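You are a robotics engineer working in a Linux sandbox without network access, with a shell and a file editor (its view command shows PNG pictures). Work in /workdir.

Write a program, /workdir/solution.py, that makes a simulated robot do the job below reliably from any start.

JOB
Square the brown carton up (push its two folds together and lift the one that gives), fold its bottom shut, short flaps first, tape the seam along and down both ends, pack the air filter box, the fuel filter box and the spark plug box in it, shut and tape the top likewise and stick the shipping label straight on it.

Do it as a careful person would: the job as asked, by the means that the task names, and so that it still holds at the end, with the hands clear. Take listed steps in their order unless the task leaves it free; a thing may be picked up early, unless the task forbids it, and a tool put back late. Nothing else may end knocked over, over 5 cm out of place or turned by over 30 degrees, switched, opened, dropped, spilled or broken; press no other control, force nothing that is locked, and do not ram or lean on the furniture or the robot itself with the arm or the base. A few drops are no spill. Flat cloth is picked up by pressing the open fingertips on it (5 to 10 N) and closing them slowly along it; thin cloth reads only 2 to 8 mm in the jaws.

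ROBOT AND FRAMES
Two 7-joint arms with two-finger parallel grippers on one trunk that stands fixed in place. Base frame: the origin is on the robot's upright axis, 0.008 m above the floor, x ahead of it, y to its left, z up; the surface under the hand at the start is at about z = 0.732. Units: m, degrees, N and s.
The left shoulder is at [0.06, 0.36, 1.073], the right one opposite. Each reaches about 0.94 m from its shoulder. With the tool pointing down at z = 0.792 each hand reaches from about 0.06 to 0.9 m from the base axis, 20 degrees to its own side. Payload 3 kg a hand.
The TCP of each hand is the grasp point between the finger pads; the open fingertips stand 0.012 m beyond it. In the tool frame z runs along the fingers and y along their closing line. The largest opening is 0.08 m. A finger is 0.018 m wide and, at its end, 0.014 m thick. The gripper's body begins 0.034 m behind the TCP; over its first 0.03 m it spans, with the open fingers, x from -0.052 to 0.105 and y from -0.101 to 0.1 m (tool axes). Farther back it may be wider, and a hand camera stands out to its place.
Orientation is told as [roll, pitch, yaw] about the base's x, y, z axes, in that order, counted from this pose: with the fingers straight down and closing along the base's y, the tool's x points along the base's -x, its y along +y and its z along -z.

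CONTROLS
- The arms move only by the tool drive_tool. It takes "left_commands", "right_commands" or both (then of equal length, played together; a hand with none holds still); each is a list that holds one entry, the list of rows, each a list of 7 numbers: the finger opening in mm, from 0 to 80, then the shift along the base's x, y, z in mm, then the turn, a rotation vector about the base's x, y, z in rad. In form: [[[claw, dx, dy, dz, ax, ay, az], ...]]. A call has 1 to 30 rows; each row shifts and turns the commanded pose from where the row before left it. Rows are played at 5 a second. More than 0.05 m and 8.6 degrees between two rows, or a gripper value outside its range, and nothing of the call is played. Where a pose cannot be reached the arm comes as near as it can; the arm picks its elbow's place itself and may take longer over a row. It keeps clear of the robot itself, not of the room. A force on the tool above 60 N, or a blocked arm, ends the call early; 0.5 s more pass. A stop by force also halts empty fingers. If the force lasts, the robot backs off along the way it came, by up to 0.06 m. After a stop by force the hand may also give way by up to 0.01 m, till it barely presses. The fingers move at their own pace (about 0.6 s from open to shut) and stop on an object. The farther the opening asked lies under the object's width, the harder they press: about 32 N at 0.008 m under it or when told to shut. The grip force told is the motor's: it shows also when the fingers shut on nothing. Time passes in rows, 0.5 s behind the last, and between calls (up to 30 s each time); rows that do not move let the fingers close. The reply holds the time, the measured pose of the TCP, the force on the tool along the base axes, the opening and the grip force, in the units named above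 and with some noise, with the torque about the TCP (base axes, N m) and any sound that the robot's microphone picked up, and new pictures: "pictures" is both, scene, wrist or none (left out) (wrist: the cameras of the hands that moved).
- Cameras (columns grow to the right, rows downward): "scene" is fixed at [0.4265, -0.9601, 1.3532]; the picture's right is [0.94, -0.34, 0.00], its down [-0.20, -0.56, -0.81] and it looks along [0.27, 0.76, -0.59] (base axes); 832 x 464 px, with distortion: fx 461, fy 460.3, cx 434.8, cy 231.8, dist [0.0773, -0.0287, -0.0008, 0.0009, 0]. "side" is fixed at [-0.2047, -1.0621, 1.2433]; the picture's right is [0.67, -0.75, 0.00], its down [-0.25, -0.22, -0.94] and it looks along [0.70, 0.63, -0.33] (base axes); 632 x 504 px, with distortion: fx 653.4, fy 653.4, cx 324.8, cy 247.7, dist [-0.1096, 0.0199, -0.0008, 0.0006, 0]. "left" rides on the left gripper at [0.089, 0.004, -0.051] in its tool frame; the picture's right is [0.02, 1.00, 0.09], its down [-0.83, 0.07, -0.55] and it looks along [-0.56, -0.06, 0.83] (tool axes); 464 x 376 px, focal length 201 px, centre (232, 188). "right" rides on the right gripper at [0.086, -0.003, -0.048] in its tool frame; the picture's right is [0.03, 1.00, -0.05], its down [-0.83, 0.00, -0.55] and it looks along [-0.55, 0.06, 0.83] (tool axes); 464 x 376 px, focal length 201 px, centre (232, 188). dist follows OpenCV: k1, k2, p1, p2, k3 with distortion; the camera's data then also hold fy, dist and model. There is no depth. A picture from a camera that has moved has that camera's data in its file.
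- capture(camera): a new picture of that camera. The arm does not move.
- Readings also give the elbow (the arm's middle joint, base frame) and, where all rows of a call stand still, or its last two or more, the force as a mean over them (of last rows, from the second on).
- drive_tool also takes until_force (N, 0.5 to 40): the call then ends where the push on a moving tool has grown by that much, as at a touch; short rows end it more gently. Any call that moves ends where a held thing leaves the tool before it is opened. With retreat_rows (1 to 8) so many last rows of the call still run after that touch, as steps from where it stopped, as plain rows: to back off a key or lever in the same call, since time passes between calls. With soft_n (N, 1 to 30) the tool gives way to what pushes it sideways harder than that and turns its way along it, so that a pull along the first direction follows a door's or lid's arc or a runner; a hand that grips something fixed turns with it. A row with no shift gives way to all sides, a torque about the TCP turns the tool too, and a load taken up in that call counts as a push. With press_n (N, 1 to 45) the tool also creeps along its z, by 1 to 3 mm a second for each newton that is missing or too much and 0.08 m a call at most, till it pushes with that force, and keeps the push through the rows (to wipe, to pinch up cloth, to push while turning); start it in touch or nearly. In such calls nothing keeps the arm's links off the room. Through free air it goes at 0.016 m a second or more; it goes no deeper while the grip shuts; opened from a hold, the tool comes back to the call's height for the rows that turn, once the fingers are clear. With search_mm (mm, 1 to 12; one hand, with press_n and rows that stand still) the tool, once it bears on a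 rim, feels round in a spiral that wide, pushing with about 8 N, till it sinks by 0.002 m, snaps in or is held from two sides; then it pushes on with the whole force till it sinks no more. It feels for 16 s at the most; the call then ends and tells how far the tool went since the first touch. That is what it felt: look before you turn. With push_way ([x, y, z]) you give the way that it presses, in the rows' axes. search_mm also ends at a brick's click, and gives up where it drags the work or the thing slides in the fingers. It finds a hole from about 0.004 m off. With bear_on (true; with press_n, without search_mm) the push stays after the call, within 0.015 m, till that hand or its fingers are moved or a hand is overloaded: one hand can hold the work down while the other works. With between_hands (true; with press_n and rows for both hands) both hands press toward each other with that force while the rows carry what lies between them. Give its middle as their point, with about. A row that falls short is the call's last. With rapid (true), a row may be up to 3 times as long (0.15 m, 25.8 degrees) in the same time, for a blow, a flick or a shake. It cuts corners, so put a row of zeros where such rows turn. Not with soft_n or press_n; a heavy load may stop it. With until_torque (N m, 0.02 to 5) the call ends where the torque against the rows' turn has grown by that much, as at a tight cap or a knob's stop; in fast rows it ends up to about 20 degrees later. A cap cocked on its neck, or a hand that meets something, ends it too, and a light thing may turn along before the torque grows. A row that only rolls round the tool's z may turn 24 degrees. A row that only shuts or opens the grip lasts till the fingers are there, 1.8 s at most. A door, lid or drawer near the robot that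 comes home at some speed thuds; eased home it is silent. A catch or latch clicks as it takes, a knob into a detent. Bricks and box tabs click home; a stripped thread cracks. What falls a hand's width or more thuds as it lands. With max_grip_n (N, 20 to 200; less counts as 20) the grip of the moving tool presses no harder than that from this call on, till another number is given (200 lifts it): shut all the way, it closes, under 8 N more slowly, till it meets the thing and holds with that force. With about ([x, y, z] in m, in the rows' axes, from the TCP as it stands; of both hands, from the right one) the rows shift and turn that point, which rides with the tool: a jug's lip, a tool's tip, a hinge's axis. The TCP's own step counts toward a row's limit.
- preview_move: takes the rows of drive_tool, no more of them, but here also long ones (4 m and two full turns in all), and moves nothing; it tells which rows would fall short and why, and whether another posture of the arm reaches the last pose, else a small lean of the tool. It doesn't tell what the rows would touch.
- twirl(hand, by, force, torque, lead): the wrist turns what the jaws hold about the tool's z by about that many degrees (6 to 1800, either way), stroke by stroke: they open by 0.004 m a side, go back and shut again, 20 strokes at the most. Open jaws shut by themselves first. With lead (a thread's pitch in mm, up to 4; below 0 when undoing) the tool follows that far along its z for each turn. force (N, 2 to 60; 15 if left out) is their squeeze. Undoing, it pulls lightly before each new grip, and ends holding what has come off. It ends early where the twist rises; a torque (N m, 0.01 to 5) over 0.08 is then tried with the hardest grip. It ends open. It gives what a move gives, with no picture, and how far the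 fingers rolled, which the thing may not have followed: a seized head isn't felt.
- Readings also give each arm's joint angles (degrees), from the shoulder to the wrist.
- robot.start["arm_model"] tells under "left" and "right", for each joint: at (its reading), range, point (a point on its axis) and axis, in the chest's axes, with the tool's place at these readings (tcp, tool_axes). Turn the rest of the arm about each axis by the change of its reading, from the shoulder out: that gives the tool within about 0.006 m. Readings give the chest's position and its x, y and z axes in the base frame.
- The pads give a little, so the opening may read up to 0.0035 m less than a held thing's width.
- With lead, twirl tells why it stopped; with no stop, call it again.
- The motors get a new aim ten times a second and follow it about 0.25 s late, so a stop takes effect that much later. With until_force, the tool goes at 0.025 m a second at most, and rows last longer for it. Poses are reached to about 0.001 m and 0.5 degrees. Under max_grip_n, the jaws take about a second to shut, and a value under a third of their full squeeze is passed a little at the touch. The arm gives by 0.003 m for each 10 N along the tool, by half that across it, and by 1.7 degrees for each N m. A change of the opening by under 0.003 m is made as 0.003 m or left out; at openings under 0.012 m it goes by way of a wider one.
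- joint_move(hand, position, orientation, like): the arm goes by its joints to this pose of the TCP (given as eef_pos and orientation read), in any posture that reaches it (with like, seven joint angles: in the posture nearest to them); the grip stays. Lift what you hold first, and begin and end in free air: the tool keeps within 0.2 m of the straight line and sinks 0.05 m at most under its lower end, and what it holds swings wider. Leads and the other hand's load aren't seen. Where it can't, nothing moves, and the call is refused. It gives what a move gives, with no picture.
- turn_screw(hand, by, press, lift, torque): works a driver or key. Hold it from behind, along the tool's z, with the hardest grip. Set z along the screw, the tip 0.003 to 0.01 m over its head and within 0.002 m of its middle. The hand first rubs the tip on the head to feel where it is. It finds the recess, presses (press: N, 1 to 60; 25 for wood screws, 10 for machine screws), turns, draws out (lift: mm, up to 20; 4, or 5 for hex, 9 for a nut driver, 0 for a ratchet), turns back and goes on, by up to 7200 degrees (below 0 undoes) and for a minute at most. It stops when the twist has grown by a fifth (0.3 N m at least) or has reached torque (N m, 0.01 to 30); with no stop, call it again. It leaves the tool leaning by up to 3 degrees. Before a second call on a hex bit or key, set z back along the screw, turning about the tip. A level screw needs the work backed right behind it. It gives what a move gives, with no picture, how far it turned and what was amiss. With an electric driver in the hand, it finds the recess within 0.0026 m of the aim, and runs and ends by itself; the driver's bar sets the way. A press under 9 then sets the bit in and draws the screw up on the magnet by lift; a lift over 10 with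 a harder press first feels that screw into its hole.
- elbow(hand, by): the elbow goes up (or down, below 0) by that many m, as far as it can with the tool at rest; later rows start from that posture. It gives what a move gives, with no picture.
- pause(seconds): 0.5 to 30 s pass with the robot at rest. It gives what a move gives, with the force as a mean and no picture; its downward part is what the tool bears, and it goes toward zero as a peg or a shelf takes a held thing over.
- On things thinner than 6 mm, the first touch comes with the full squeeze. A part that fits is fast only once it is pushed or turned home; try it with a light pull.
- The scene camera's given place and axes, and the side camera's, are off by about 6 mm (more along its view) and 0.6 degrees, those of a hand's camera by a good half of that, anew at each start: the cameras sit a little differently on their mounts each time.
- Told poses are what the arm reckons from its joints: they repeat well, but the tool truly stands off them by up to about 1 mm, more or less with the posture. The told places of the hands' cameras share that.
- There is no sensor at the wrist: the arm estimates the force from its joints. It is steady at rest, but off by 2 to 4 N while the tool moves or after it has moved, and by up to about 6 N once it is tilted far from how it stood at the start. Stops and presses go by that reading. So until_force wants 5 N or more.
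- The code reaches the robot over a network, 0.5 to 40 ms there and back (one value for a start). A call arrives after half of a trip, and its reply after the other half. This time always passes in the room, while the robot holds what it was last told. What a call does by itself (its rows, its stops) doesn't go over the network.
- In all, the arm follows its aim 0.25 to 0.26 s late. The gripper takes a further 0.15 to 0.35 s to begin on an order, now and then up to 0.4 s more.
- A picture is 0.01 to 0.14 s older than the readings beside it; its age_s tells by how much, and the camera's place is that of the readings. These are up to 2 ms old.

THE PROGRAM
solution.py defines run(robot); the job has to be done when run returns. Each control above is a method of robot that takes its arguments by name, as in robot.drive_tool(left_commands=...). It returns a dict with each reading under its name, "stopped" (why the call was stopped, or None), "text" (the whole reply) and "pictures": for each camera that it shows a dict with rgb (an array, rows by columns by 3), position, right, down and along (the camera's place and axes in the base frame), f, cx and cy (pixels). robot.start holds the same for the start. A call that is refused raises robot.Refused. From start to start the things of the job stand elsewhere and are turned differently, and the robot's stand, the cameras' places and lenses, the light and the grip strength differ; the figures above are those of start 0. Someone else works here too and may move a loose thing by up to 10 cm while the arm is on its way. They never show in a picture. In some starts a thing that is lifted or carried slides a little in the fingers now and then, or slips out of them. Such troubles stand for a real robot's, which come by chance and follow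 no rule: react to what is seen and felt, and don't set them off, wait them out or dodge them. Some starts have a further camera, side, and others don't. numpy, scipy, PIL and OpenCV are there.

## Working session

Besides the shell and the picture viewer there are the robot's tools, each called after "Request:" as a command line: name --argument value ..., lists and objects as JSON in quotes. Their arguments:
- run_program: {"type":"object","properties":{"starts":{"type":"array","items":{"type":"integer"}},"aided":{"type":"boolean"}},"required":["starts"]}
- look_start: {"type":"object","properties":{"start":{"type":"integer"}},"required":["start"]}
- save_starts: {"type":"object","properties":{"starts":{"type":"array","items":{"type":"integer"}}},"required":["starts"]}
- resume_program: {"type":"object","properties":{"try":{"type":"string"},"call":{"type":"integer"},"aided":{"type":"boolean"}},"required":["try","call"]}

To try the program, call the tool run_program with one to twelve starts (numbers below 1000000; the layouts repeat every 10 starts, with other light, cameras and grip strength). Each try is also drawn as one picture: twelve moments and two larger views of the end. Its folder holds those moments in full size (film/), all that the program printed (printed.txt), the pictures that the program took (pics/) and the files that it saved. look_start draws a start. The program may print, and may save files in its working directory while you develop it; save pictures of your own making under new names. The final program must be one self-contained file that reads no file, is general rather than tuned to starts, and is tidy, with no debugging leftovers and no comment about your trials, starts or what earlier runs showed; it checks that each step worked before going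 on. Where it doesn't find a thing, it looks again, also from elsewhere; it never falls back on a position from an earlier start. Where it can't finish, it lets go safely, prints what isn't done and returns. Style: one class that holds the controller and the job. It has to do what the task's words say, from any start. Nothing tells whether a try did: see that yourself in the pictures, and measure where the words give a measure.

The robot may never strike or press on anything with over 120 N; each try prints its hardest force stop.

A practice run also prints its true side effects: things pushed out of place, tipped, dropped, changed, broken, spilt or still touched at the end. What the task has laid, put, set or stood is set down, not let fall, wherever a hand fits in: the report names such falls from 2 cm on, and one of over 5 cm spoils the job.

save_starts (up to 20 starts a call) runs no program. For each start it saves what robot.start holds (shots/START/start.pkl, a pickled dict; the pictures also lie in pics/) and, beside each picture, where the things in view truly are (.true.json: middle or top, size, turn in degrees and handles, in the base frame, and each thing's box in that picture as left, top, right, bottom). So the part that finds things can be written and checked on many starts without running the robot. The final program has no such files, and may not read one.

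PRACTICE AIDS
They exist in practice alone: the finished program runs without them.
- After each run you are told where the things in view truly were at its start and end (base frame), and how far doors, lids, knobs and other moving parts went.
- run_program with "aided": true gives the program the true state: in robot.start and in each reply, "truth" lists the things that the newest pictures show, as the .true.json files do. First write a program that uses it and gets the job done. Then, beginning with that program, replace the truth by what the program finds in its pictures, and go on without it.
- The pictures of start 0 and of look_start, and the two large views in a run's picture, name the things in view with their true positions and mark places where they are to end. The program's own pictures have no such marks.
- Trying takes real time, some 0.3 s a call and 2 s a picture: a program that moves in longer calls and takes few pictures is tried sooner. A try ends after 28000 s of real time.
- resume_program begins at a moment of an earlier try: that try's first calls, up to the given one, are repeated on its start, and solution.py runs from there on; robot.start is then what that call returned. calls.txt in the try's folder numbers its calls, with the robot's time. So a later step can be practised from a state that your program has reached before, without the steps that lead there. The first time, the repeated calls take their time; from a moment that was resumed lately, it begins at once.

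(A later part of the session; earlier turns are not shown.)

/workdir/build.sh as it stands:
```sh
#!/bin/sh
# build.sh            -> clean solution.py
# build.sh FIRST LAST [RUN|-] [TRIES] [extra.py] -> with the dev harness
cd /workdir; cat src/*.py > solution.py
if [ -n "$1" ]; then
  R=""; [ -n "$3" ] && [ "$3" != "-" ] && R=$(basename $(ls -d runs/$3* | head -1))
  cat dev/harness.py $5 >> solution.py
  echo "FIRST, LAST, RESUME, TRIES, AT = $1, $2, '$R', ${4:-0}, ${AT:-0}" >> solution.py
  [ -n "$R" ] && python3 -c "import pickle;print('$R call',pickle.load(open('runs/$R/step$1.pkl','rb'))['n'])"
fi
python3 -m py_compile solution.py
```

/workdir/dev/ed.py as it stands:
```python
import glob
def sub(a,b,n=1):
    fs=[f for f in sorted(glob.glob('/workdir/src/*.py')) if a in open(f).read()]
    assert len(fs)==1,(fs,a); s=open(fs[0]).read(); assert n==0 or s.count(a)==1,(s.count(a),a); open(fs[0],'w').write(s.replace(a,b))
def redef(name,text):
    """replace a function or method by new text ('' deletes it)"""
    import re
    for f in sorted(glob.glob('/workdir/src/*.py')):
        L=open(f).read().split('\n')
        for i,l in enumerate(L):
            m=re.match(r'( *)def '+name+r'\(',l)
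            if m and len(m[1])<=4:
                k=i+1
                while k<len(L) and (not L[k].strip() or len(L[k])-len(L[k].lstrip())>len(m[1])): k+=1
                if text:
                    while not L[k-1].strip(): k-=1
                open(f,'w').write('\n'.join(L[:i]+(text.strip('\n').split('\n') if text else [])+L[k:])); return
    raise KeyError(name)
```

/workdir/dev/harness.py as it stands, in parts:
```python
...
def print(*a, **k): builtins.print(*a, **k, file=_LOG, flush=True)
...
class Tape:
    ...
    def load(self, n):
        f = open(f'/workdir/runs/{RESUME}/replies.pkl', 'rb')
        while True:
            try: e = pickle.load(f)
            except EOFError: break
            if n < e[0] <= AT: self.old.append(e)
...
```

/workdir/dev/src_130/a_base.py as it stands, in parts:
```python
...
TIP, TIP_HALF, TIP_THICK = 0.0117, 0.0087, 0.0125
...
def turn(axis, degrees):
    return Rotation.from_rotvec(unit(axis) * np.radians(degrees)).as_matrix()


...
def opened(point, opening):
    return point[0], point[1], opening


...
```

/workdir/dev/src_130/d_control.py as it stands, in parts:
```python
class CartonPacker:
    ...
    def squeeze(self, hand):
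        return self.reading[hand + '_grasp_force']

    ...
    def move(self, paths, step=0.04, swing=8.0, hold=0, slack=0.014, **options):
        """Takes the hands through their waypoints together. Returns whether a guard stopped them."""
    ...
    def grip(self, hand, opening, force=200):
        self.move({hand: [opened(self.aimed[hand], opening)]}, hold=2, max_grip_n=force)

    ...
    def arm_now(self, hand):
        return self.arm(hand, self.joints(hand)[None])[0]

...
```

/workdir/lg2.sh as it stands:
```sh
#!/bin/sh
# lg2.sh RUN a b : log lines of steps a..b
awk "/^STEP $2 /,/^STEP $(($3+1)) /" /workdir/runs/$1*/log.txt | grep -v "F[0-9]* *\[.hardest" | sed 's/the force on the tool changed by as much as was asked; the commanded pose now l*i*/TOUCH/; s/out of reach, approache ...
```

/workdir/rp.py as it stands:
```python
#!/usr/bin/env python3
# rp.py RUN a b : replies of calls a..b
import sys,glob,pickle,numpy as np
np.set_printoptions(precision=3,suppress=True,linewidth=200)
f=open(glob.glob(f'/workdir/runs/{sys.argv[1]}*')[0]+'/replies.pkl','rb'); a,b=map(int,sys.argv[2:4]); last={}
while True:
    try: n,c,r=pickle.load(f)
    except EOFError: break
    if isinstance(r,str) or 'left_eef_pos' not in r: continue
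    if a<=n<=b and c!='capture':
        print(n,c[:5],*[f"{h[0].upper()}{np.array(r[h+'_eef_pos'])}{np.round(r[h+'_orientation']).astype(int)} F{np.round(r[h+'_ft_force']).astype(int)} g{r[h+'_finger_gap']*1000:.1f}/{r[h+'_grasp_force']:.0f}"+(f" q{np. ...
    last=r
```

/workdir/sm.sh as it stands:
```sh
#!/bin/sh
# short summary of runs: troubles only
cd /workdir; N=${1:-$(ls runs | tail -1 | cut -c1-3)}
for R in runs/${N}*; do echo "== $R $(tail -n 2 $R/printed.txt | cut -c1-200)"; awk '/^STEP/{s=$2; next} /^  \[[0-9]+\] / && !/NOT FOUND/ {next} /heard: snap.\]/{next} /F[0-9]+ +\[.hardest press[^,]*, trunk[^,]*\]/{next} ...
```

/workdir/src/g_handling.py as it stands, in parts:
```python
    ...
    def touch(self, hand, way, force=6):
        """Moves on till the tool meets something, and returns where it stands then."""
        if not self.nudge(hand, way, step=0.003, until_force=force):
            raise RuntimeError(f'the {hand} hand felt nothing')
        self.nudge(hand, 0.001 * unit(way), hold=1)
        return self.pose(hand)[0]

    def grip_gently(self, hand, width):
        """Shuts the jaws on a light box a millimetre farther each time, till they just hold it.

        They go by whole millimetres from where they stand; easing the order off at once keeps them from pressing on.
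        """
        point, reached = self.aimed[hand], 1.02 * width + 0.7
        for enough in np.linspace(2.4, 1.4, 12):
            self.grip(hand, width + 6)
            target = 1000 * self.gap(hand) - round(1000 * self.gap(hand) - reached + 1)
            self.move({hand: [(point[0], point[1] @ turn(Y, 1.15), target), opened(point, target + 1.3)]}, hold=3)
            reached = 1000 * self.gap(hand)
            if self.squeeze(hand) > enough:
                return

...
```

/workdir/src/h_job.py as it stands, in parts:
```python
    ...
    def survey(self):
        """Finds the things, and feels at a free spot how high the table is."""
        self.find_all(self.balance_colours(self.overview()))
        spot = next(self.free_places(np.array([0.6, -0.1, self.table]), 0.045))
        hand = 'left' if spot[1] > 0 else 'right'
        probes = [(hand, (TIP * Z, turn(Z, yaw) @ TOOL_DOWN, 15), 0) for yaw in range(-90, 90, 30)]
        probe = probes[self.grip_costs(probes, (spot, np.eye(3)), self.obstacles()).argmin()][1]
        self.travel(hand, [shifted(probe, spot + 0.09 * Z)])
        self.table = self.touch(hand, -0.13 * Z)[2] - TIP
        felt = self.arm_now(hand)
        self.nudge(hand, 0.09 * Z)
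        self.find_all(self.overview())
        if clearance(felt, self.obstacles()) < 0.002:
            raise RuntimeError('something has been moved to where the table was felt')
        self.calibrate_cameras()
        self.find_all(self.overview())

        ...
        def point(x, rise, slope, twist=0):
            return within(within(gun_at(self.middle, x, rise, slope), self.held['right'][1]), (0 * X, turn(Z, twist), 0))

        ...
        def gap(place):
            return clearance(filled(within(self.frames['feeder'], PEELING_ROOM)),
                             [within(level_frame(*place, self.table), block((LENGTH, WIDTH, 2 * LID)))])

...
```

```bash
cd /workdir && python3 - <<'EOF'
exec(open('dev/ed.py').read())
sub("1.02 * width + 0.7", "1.02 * width + 1.2")
sub("[(point[0], point[1] @ turn(Y, 1.15), target), opened(point, target + 1.3)]", "[(point[0], point[1] @ turn(Y, 1.15), target - 1), opened(point, target + 0.3)]")
sub("""        self.table = self.touch(hand, -0.13 * Z)[2] - TIP
        felt = self.arm_now(hand)
""", """        level = self.touch(hand, -0.13 * Z)[2] - TIP
        felt = self.arm_now(hand) + [0, 0, self.table - level, 0]
""")
sub("""            raise RuntimeError('something has been moved to where the table was felt')
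""", """            raise RuntimeError('something has been moved to where the table was felt')
        self.table = level
""")
EOF
sed -n 3,22p src/h_job.py; ./build.sh 0 1 - 4
```

```text
    def survey(self):
        """Finds the things, and feels at a free spot how high the table is."""
        self.find_all(self.balance_colours(self.overview()))
        spot = next(self.free_places(np.array([0.6, -0.1, self.table]), 0.045))
        hand = 'left' if spot[1] > 0 else 'right'
        probes = [(hand, (TIP * Z, turn(Z, yaw) @ TOOL_DOWN, 15), 0) for yaw in range(-90, 90, 30)]
        probe = probes[self.grip_costs(probes, (spot, np.eye(3)), self.obstacles()).argmin()][1]
        self.travel(hand, [shifted(probe, spot + 0.09 * Z)])
        level = self.touch(hand, -0.13 * Z)[2] - TIP
        felt = self.arm_now(hand) + [0, 0, self.table - level, 0]
        self.nudge(hand, 0.09 * Z)
        self.find_all(self.overview())
        if clearance(felt, self.obstacles()) < 0.002:
            raise RuntimeError('something has been moved to where the table was felt')
        self.table = level
        self.calibrate_cameras()
        self.find_all(self.overview())

    def clear_work_area(self):
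```

Request:
run_program --starts '[143,140]' --aided true

```text
start 143: the program ran to its end; ended at 323 s after 185 calls; force stops 0; side effects: none; picture: runs/132_start143/film.png
truly, at the start (base frame, m): brown carton middle [0.74, 0.001, 0.749], turned -104.0 degrees; air filter box middle [0.659, 0.206, 0.767], turned -112.0 degrees; brown carton inside top [0.696, 0.012, 0.825], turned -104.0 degrees; fuel filter box middle [0.793, 0.19, 0.767], turned 109.0 degrees; spark plug box middle [0.747, 0.299, 0.761], turned 175.0 degrees; shipping label middle [0.91, 0.198, 0.822], turned -93.0 degrees; brown carton back bottom flap middle [0.618, -0.123, 0.758], turned to 0.0 degrees (shut 90.0, open 0.0); brown carton right bottom flap middle [0.613, -0.158, 0.751], turned to -0.0 degrees (shut 90.0, open 0.0); brown carton left bottom flap middle [0.665, 0.056, 0.755], turned to 0.0 degrees (shut 90.0, open 0.0); brown carton front bottom flap middle [0.653, 0.022, 0.749], turned to 0.0 degrees (shut 90.0, open 0.0); brown carton back wall middle [0.704, -0.144, 0.758], turned to 178.0 degrees (shut 90.0, open 0.0); brown carton right wall middle [0.696, -0.179, 0.751], turned to 2.0 degrees (shut 90.0, open 0.0); brown carton left wall middle [0.748, 0.036, 0.755], turned to 2.0 degrees (shut 90.0, open 0.0)
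truly, at the end (base frame, m): brown carton middle [0.74, 0.001, 0.749], turned -104.0 degrees; air filter box middle [0.66, 0.432, 0.767], turned -112.0 degrees; brown carton inside top [0.696, 0.012, 0.825], turned -104.0 degrees; fuel filter box middle [0.851, 0.435, 0.767], turned 109.0 degrees; spark plug box middle [0.779, 0.362, 0.761], turned 172.0 degrees; shipping label middle [0.91, 0.198, 0.822], turned -93.0 degrees; label feeder middle [0.936, 0.197, 0.784], turned -93.0 degrees; brown carton right bottom flap middle [0.613, -0.158, 0.751], turned to -0.0 degrees (shut 90.0, open 0.0); brown carton left wall middle [0.748, 0.036, 0.755], turned to 2.0 degrees (shut 90.0, open 0.0); brown carton left top flap middle [0.83, 0.015, 0.755], turned to 0.0 degrees (shut 90.0, open 0.0); brown carton left bottom flap middle [0.665, 0.056, 0.755], turned to 0.0 degrees (shut 90.0, open 0.0); brown carton back bottom flap middle [0.618, -0.123, 0.758], turned to 0.0 degrees (shut 90.0, open 0.0)
truly, parts that move: brown carton back bottom flap turns from 90 (shut) to 0 (open) degrees: 0 at the start, 0 to 0 on the way, 0 at the end; brown carton right bottom flap turns from 90 (shut) to 0 (open) degrees: -0 at the start, -0 to -0 on the way, -0 at the end; brown carton left bottom flap turns from 90 (shut) to 0 (open) degrees: 0 at the start, 0 to 0 on the way, 0 at the end; brown carton front bottom flap turns from 90 (shut) to 0 (open) degrees: 0 at the start, 0 to 0 on the way, 0 at the end; brown carton back wall turns from 90 (shut) to 0 (open) degrees: 178 at the start, 178 to 178 on the way, 178 at the end; brown carton right wall turns from 90 (shut) to 0 (open) degrees: 2 at the start, 2 to 2 on the way, 2 at the end; brown carton left wall turns from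 90 (shut) to 0 (open) degrees: 2 at the start, 2 to 2 on the way, 2 at the end; brown carton left top flap turns from 90 (shut) to 0 (open) degrees: 0 at the start, 0 to 0 on the way, 0 at the end

start 140: the program ran to its end; ended at 292 s after 162 calls; force stops 0; side effects: none; picture: runs/132_start140/film.png
truly, at the start (base frame, m): brown carton middle [0.659, -0.336, 0.734], turned -97.0 degrees; air filter box middle [0.63, -0.121, 0.751], turned -107.0 degrees; brown carton inside top [0.615, -0.33, 0.81], turned -97.0 degrees; fuel filter box middle [0.738, -0.162, 0.751], turned 170.0 degrees; spark plug box middle [0.693, 0.0, 0.745], turned 77.0 degrees; shipping label middle [0.796, -0.023, 0.807], turned -119.0 degrees; brown carton back bottom flap middle [0.552, -0.473, 0.743], turned to 0.0 degrees (shut 90.0, open 0.0); brown carton front bottom flap middle [0.571, -0.324, 0.734], turned to 0.0 degrees (shut 90.0, open 0.0); brown carton right bottom flap middle [0.552, -0.508, 0.736], turned to -0.0 degrees (shut 90.0, open 0.0); brown carton left bottom flap middle [0.58, -0.29, 0.74], turned to 0.0 degrees (shut 90.0, open 0.0); brown carton back wall middle [0.641, -0.484, 0.743], turned to 178.0 degrees (shut 90.0, open 0.0); brown carton right wall middle [0.636, -0.519, 0.736], turned to 2.0 degrees (shut 90.0, open 0.0); brown carton left wall middle [0.664, -0.301, 0.74], turned to 2.0 degrees (shut 90.0, open 0.0); label feeder middle [0.819, -0.035, 0.769], turned -119.0 degrees; brown carton back top flap middle [0.729, -0.495, 0.743], turned to 0.0 degrees (shut 90.0, open 0.0); brown carton right top flap middle [0.72, -0.53, 0.736], turned to -0.0 degrees (shut 90.0, open 0.0)
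truly, at the end (base frame, m): brown carton middle [0.659, -0.336, 0.734], turned -97.0 degrees; air filter box middle [0.731, 0.143, 0.751], turned -107.0 degrees; brown carton inside top [0.615, -0.33, 0.81], turned -97.0 degrees; fuel filter box middle [0.877, 0.144, 0.751], turned 171.0 degrees; spark plug box middle [0.636, 0.143, 0.745], turned 107.0 degrees; shipping label middle [0.796, -0.023, 0.807], turned -119.0 degrees; label feeder middle [0.819, -0.035, 0.769], turned -119.0 degrees; brown carton left bottom flap middle [0.58, -0.29, 0.74], turned to 0.0 degrees (shut 90.0, open 0.0); brown carton left wall middle [0.664, -0.301, 0.74], turned to 2.0 degrees (shut 90.0, open 0.0)
truly, parts that move: brown carton back bottom flap turns from 90 (shut) to 0 (open) degrees: 0 at the start, 0 to 0 on the way, 0 at the end; brown carton front bottom flap turns from 90 (shut) to 0 (open) degrees: 0 at the start, 0 to 0 on the way, 0 at the end; brown carton right bottom flap turns from 90 (shut) to 0 (open) degrees: -0 at the start, -0 to -0 on the way, -0 at the end; brown carton left bottom flap turns from 90 (shut) to 0 (open) degrees: 0 at the start, 0 to 0 on the way, 0 at the end; brown carton back wall turns from 90 (shut) to 0 (open) degrees: 178 at the start, 178 to 178 on the way, 178 at the end; brown carton right wall turns from 90 (shut) to 0 (open) degrees: 2 at the start, 2 to 2 on the way, 2 at the end; brown carton left wall turns from 90 (shut) to 0 (open) degrees: 2 at the start, 2 to 2 on the way, 2 at the end; brown carton back top flap turns from 90 (shut) to 0 (open) degrees: 0 at the start, 0 to 0 on the way, 0 at the end
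```

```bash
cd /workdir && ./sm.sh 132; cat > dev/gl.py <<'EOF'
import pickle,numpy as np,sys
rows=pickle.load(open('/tmp/gs.pkl','rb'))
for r in rows:
    if len(sys.argv)>1 or r['slip'] or r['crack'] or len(r['steps'])>5 or r['steps'][-1][2]>6: print(r['run'],r['n'],r['h'],' '.join('%.1f>%.1f/%.1f(%.1f)'%s for s in r['steps'][-4:]),len(r['steps']),'Fmed %.1f'%r['Fmed'],'SLIP'*r['slip'],'CRACK'*r['crack'])
EOF
python3 dev/gs.py 132; python3 dev/gl.py all
```

```text
== runs/132_start140 
1:END (call 162, t 292, cpu 38)
== runs/132_start143 
1:clear_away: the fingers met something over the spark plug box
1:clear_away: it slipped out of the fingers
1: [82] drive_tool F1 stopped in row 1 (left hand): the held thing left the tool; the commanded pose is now the measured one []
1: [100] drive_tool F2 stopped in row 3 (left hand): the held thing left the tool; the commanded pose is now the measured one []
1:clear_away: it slipped out of the fingers
1:END (call 185, t 323, cpu 29)
8
132_start140 64 l 57.1>51.1/0.7(1.6) 57.2>50.9/1.5(1.5) 56.9>50.8/1.8(1.5) 56.9>50.8/2.2(1.5) 5 Fmed 2.5  
132_start140 92 l 44.8>39.1/0.1(1.5) 45.2>38.9/1.7(1.5) 44.8>38.9/2.0(1.5) 44.8>38.9/2.1(1.5) 5 Fmed 2.0  
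132_start140 154 r 31.9>26.8/0.1(1.5) 31.9>26.1/0.6(1.5) 32.0>26.1/2.6(1.5) 3 Fmed 2.5  
132_start143 79 l 34.6>28.5/0.0(1.5) 34.6>28.1/3.4(1.5) 2 Fmed 0.1 SLIP 
132_start143 99 l 33.4>28.5/0.1(1.6) 33.4>28.1/2.5(1.5) 2 Fmed 1.2 SLIP 
132_start143 119 l 33.8>28.9/0.1(1.5) 33.8>28.1/1.2(1.5) 34.2>28.1/4.0(1.5) 3 Fmed 4.4  
132_start143 143 l 61.9>57.0/0.1(1.5) 61.9>55.9/0.1(1.5) 61.9>55.5/2.0(1.5) 61.6>55.1/3.7(1.5) 4 Fmed 4.2  
132_start143 177 l 48.6>43.7/0.0(1.5) 48.6>42.6/0.0(1.5) 48.6>42.2/2.5(1.5) 3 Fmed 3.1  
```

```bash
cd /workdir && W=130 ./lg2.sh 132_start143 1 1 | head -16; ./rp.py 132_start143 74 83; ./rp.py 132_start143 95 101;  ./rp.py 132_start143 118 123
```

```text
STEP 1 making room (call 42, t 96, cpu 14)
 [46] spark v[44, 46] [0.99] [ 0.747 0.299 174.393] [0.99] true at [ 0.1 0. 13.4] yaw 0.6 scale 1.012 tilt 0
 [49] spark v[49] [0.95] [ 0.747 0.295 174.716] [1.01] true at [ 0.7 -3.7 13.4] yaw 0.3 scale 1.012 tilt 0
clear_away: the fingers met something over the spark plug box
 [58] spark v[56, 58] [0.48, 0.92] [ 0.787 0.253 171.965] [1.] true at [ 0.3 -0.9 13.4] yaw 2.0 scale 1.012 tilt 0
 [58] drag spa to [ 0.782 0.293 171.965]
 [61] spark v[61] [1.0] [ 0.788 0.25 173.195] [1.02] true at [ 1.9 -3.5 13.4] yaw 0.8 scale 1.012 tilt 0
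 [70] spark v[70] [1.0] [ 0.781 0.294 171.724] [1.01] true at [ 2.2 -2.8 13.4] yaw 0.3 scale 1.012 tilt 0
 [72] spark v[72] [0.95] [ 0.78 0.293 171.746] [1.] true at [ 1.6 -3.5 13.4] yaw 0.3 scale 1.012 tilt 0
clear_away: it slipped out of the fingers
 [82] drive_tool F1 stopped in row 1 (left hand): the held thing left the tool; the commanded pose is now the measured one []
 [89] spark v[87, 89] [1.0] [ 0.78 0.296 171.67 ] [1.] true at [-0.2 0.6 13.4] yaw 1.3 scale 1.012 tilt 0
 [92] spark v[92] [0.95] [ 0.78 0.292 172.41 ] [1.] true at [ 0.6 -2.9 13.4] yaw 0.6 scale 1.012 tilt 0
 [100] drive_tool F2 stopped in row 3 (left hand): the held thing left the tool; the commanded pose is now the measured one []
clear_away: it slipped out of the fingers
 [107] spark v[105, 107] [1.0] [ 0.781 0.295 171.31 ] [1.] true at [ 0.6 0.7 13.4] yaw 0.7 scale 1.012 tilt 0
74 drive L[0.781 0.294 0.772][  0  27 172] F[-1  0  2] g50.5/0 R[ 0.45 -0.42  1.04][0 0 0] F[-1 -1  0] g79.8/0 
76 drive L[0.781 0.294 0.772][  0  27 172] F[-1  0  2] g34.6/0 
77 drive L[0.781 0.293 0.772][  0  27 172] F[-1  0  0] g28.5/0 
78 drive L[0.781 0.293 0.772][  0  27 172] F[-1  0  0] g34.6/0 
79 drive L[0.781 0.293 0.772][  0  27 172] F[-1  1  3] g28.1/3 
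80 drive L[0.78  0.293 0.797][  0  27 172] F[0 0 1] g27.7/0 
81 pause 
82 drive L[0.78  0.293 0.798][  0  27 172] F[0 0 1] g27.7/0 stopped in row 1 (left hand): the held thing left 
83 drive R[ 0.45  -0.42   1.099][0 0 0] F[-1  0 -2] g79.8/0 
96 drive L[0.78  0.292 0.772][  0  27 172] F[ 0 -1  2] g33.4/0 
97 drive L[0.78  0.292 0.771][  0  27 172] F[0 0 2] g28.5/0 
98 drive L[0.78  0.292 0.771][  0  27 172] F[0 0 2] g33.4/0 
99 drive L[0.78  0.292 0.772][  0  27 172] F[0 0 1] g28.1/2 
100 drive L[0.78  0.292 0.796][  0  27 172] F[ 0 -2  2] g27.7/0 stopped in row 3 (left hand): the held thing left 
101 drive L[0.763 0.295 0.852][  0  27 172] F[0 0 1] g27.7/0 
118 drive L[0.781 0.291 0.772][  0  27 172] F[1 0 2] g34.2/0 R[ 0.45 -0.42  1.04][0 0 0] F[ 0 -2  0] g79.8/0 
119 drive L[0.781 0.291 0.772][  0  27 172] F[1 0 4] g28.1/4 
120 drive L[0.781 0.291 0.797][  0  27 172] F[-1  0  1] g28.1/4 
121 drive L[0.78  0.36  0.801][  0  27 171] F[-1  0  1] g28.1/5 
122 drive L[0.78  0.36  0.772][  0  27 172] F[ 0 -2  5] g28.1/5 
123 drive L[0.78 0.36 0.77][  0  27 172] F[-2 -1  2] g50.2/0 
```

```bash
cd /workdir && python3 - <<'EOF'
exec(open('dev/ed.py').read())
redef('grip_gently','''    def grip_gently(self, hand, width):
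        """Shuts the jaws on a light box a millimetre farther each time, till they just hold it.

        They go by whole millimetres from where they stand; easing the order off at once keeps them from pressing on.
        """
        point, reached, holds = self.aimed[hand], 1.02 * width + 1.2, 0
        for _ in range(12):
            self.grip(hand, width + 6)
            target = 1000 * self.gap(hand) - round(1000 * self.gap(hand) - reached + 1)
            self.move({hand: [(point[0], point[1] @ turn(Y, 1.15), target - 1), opened(point, target + 0.3)]}, hold=3)
            reached, holds = 1000 * self.gap(hand), holds + (self.squeeze(hand) > 1.5)
            if holds == 2 or self.squeeze(hand) > 4:
                return
''')
EOF
./build.sh 0 1 - 4
```

```text
(no output)
```

Request:
run_program --starts '[128]' --aided true

```text
start 128: the program ran to its end; ended at 227 s after 127 calls; force stops 0; side effects: none; picture: runs/133_start128/film.png
truly, at the start (base frame, m): brown carton middle [0.662, -0.298, 0.745], turned -68.0 degrees; air filter box middle [0.61, 0.009, 0.763], turned 96.0 degrees; brown carton inside top [0.62, -0.314, 0.822], turned -68.0 degrees; fuel filter box middle [0.884, -0.201, 0.763], turned -73.0 degrees; spark plug box middle [0.716, -0.054, 0.757], turned -37.0 degrees; shipping label middle [0.905, -0.04, 0.819], turned -90.0 degrees; brown carton back bottom flap middle [0.634, -0.47, 0.754], turned to 0.0 degrees (shut 90.0, open 0.0); brown carton right bottom flap middle [0.65, -0.501, 0.748], turned to -0.0 degrees (shut 90.0, open 0.0); brown carton front bottom flap middle [0.579, -0.331, 0.745], turned to 0.0 degrees (shut 90.0, open 0.0); brown carton left bottom flap middle [0.57,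 -0.297, 0.752], turned to 0.0 degrees (shut 90.0, open 0.0); brown carton back wall middle [0.717, -0.438, 0.754], turned to 178.0 degrees (shut 90.0, open 0.0); red tape gun middle [0.668, -0.672, 0.772], turned 47.0 degrees; brown carton right wall middle [0.729, -0.47, 0.748], turned to 2.0 degrees (shut 90.0, open 0.0); brown carton left wall middle [0.649, -0.265, 0.752], turned to 2.0 degrees (shut 90.0, open 0.0); brown carton back top flap middle [0.799, -0.405, 0.754], turned to 0.0 degrees (shut 90.0, open 0.0); brown carton left top flap middle [0.728, -0.234, 0.752], turned to 0.0 degrees (shut 90.0, open 0.0)
truly, at the end (base frame, m): brown carton middle [0.662, -0.298, 0.745], turned -68.0 degrees; air filter box middle [0.755, 0.168, 0.763], turned 95.0 degrees; brown carton inside top [0.62, -0.314, 0.822], turned -68.0 degrees; fuel filter box middle [0.541, -0.481, 0.763], turned -72.0 degrees; spark plug box middle [0.66, 0.192, 0.757], turned -37.0 degrees; shipping label middle [0.905, -0.04, 0.819], turned -90.0 degrees; brown carton back bottom flap middle [0.634, -0.47, 0.754], turned to 0.0 degrees (shut 90.0, open 0.0); brown carton right bottom flap middle [0.65, -0.501, 0.748], turned to -0.0 degrees (shut 90.0, open 0.0); brown carton front bottom flap middle [0.579, -0.331, 0.745], turned to 0.0 degrees (shut 90.0, open 0.0); brown carton left bottom flap middle [0.57, -0.297, 0.752], turned to 0.0 degrees (shut 90.0, open 0.0); brown carton back wall middle [0.717, -0.438, 0.754], turned to 178.0 degrees (shut 90.0, open 0.0); brown carton right wall middle [0.729, -0.47, 0.748], turned to 2.0 degrees (shut 90.0, open 0.0); red tape gun middle [0.668, -0.672, 0.772], turned 47.0 degrees; brown carton left wall middle [0.649, -0.265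, 0.752], turned to 2.0 degrees (shut 90.0, open 0.0); brown carton back top flap middle [0.799, -0.405, 0.754], turned to 0.0 degrees (shut 90.0, open 0.0); brown carton right top flap middle [0.808, -0.439, 0.748], turned to -0.0 degrees (shut 90.0, open 0.0)
truly, parts that move: brown carton back bottom flap turns from 90 (shut) to 0 (open) degrees: 0 at the start, 0 to 0 on the way, 0 at the end; brown carton right bottom flap turns from 90 (shut) to 0 (open) degrees: -0 at the start, -0 to -0 on the way, -0 at the end; brown carton front bottom flap turns from 90 (shut) to 0 (open) degrees: 0 at the start, 0 to 0 on the way, 0 at the end; brown carton left bottom flap turns from 90 (shut) to 0 (open) degrees: 0 at the start, 0 to 0 on the way, 0 at the end; brown carton back wall turns from 90 (shut) to 0 (open) degrees: 178 at the start, 178 to 178 on the way, 178 at the end; brown carton right wall turns from 90 (shut) to 0 (open) degrees: 2 at the start, 2 to 2 on the way, 2 at the end; brown carton left wall turns from 90 (shut) to 0 (open) degrees: 2 at the start, 2 to 2 on the way, 2 at the end; brown carton back top flap turns from 90 (shut) to 0 (open) degrees: 0 at the start, 0 to 0 on the way, 0 at the end
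```

```bash
cd /workdir && ./sm.sh 133; python3 dev/gs.py 133; python3 dev/gl.py all
```

```text
== runs/133_start128 
1:END (call 127, t 227, cpu 22)
3
133_start128 59 l 58.0>53.0/0.1(1.5) 58.0>52.2/1.7(1.5) 58.2>51.5/1.8(1.6) 3 Fmed 2.1  
133_start128 83 l 32.4>27.5/0.1(1.5) 32.4>26.7/1.2(1.5) 32.7>26.1/2.6(1.5) 32.1>25.5/2.9(1.5) 4 Fmed 2.3  
133_start128 119 r 46.0>41.0/0.1(1.5) 46.0>40.1/0.8(1.5) 45.1>39.4/1.6(1.5) 45.4>38.6/1.6(1.5) 4 Fmed 1.8  
```

```bash
cd /workdir; ./build.sh 0 23 - 4; rm -rf dev/src_134; cp -r src dev/src_134; rm -rf runs/131_*/v*.pkl runs/131_*/pics
```

```text
(no output)
```

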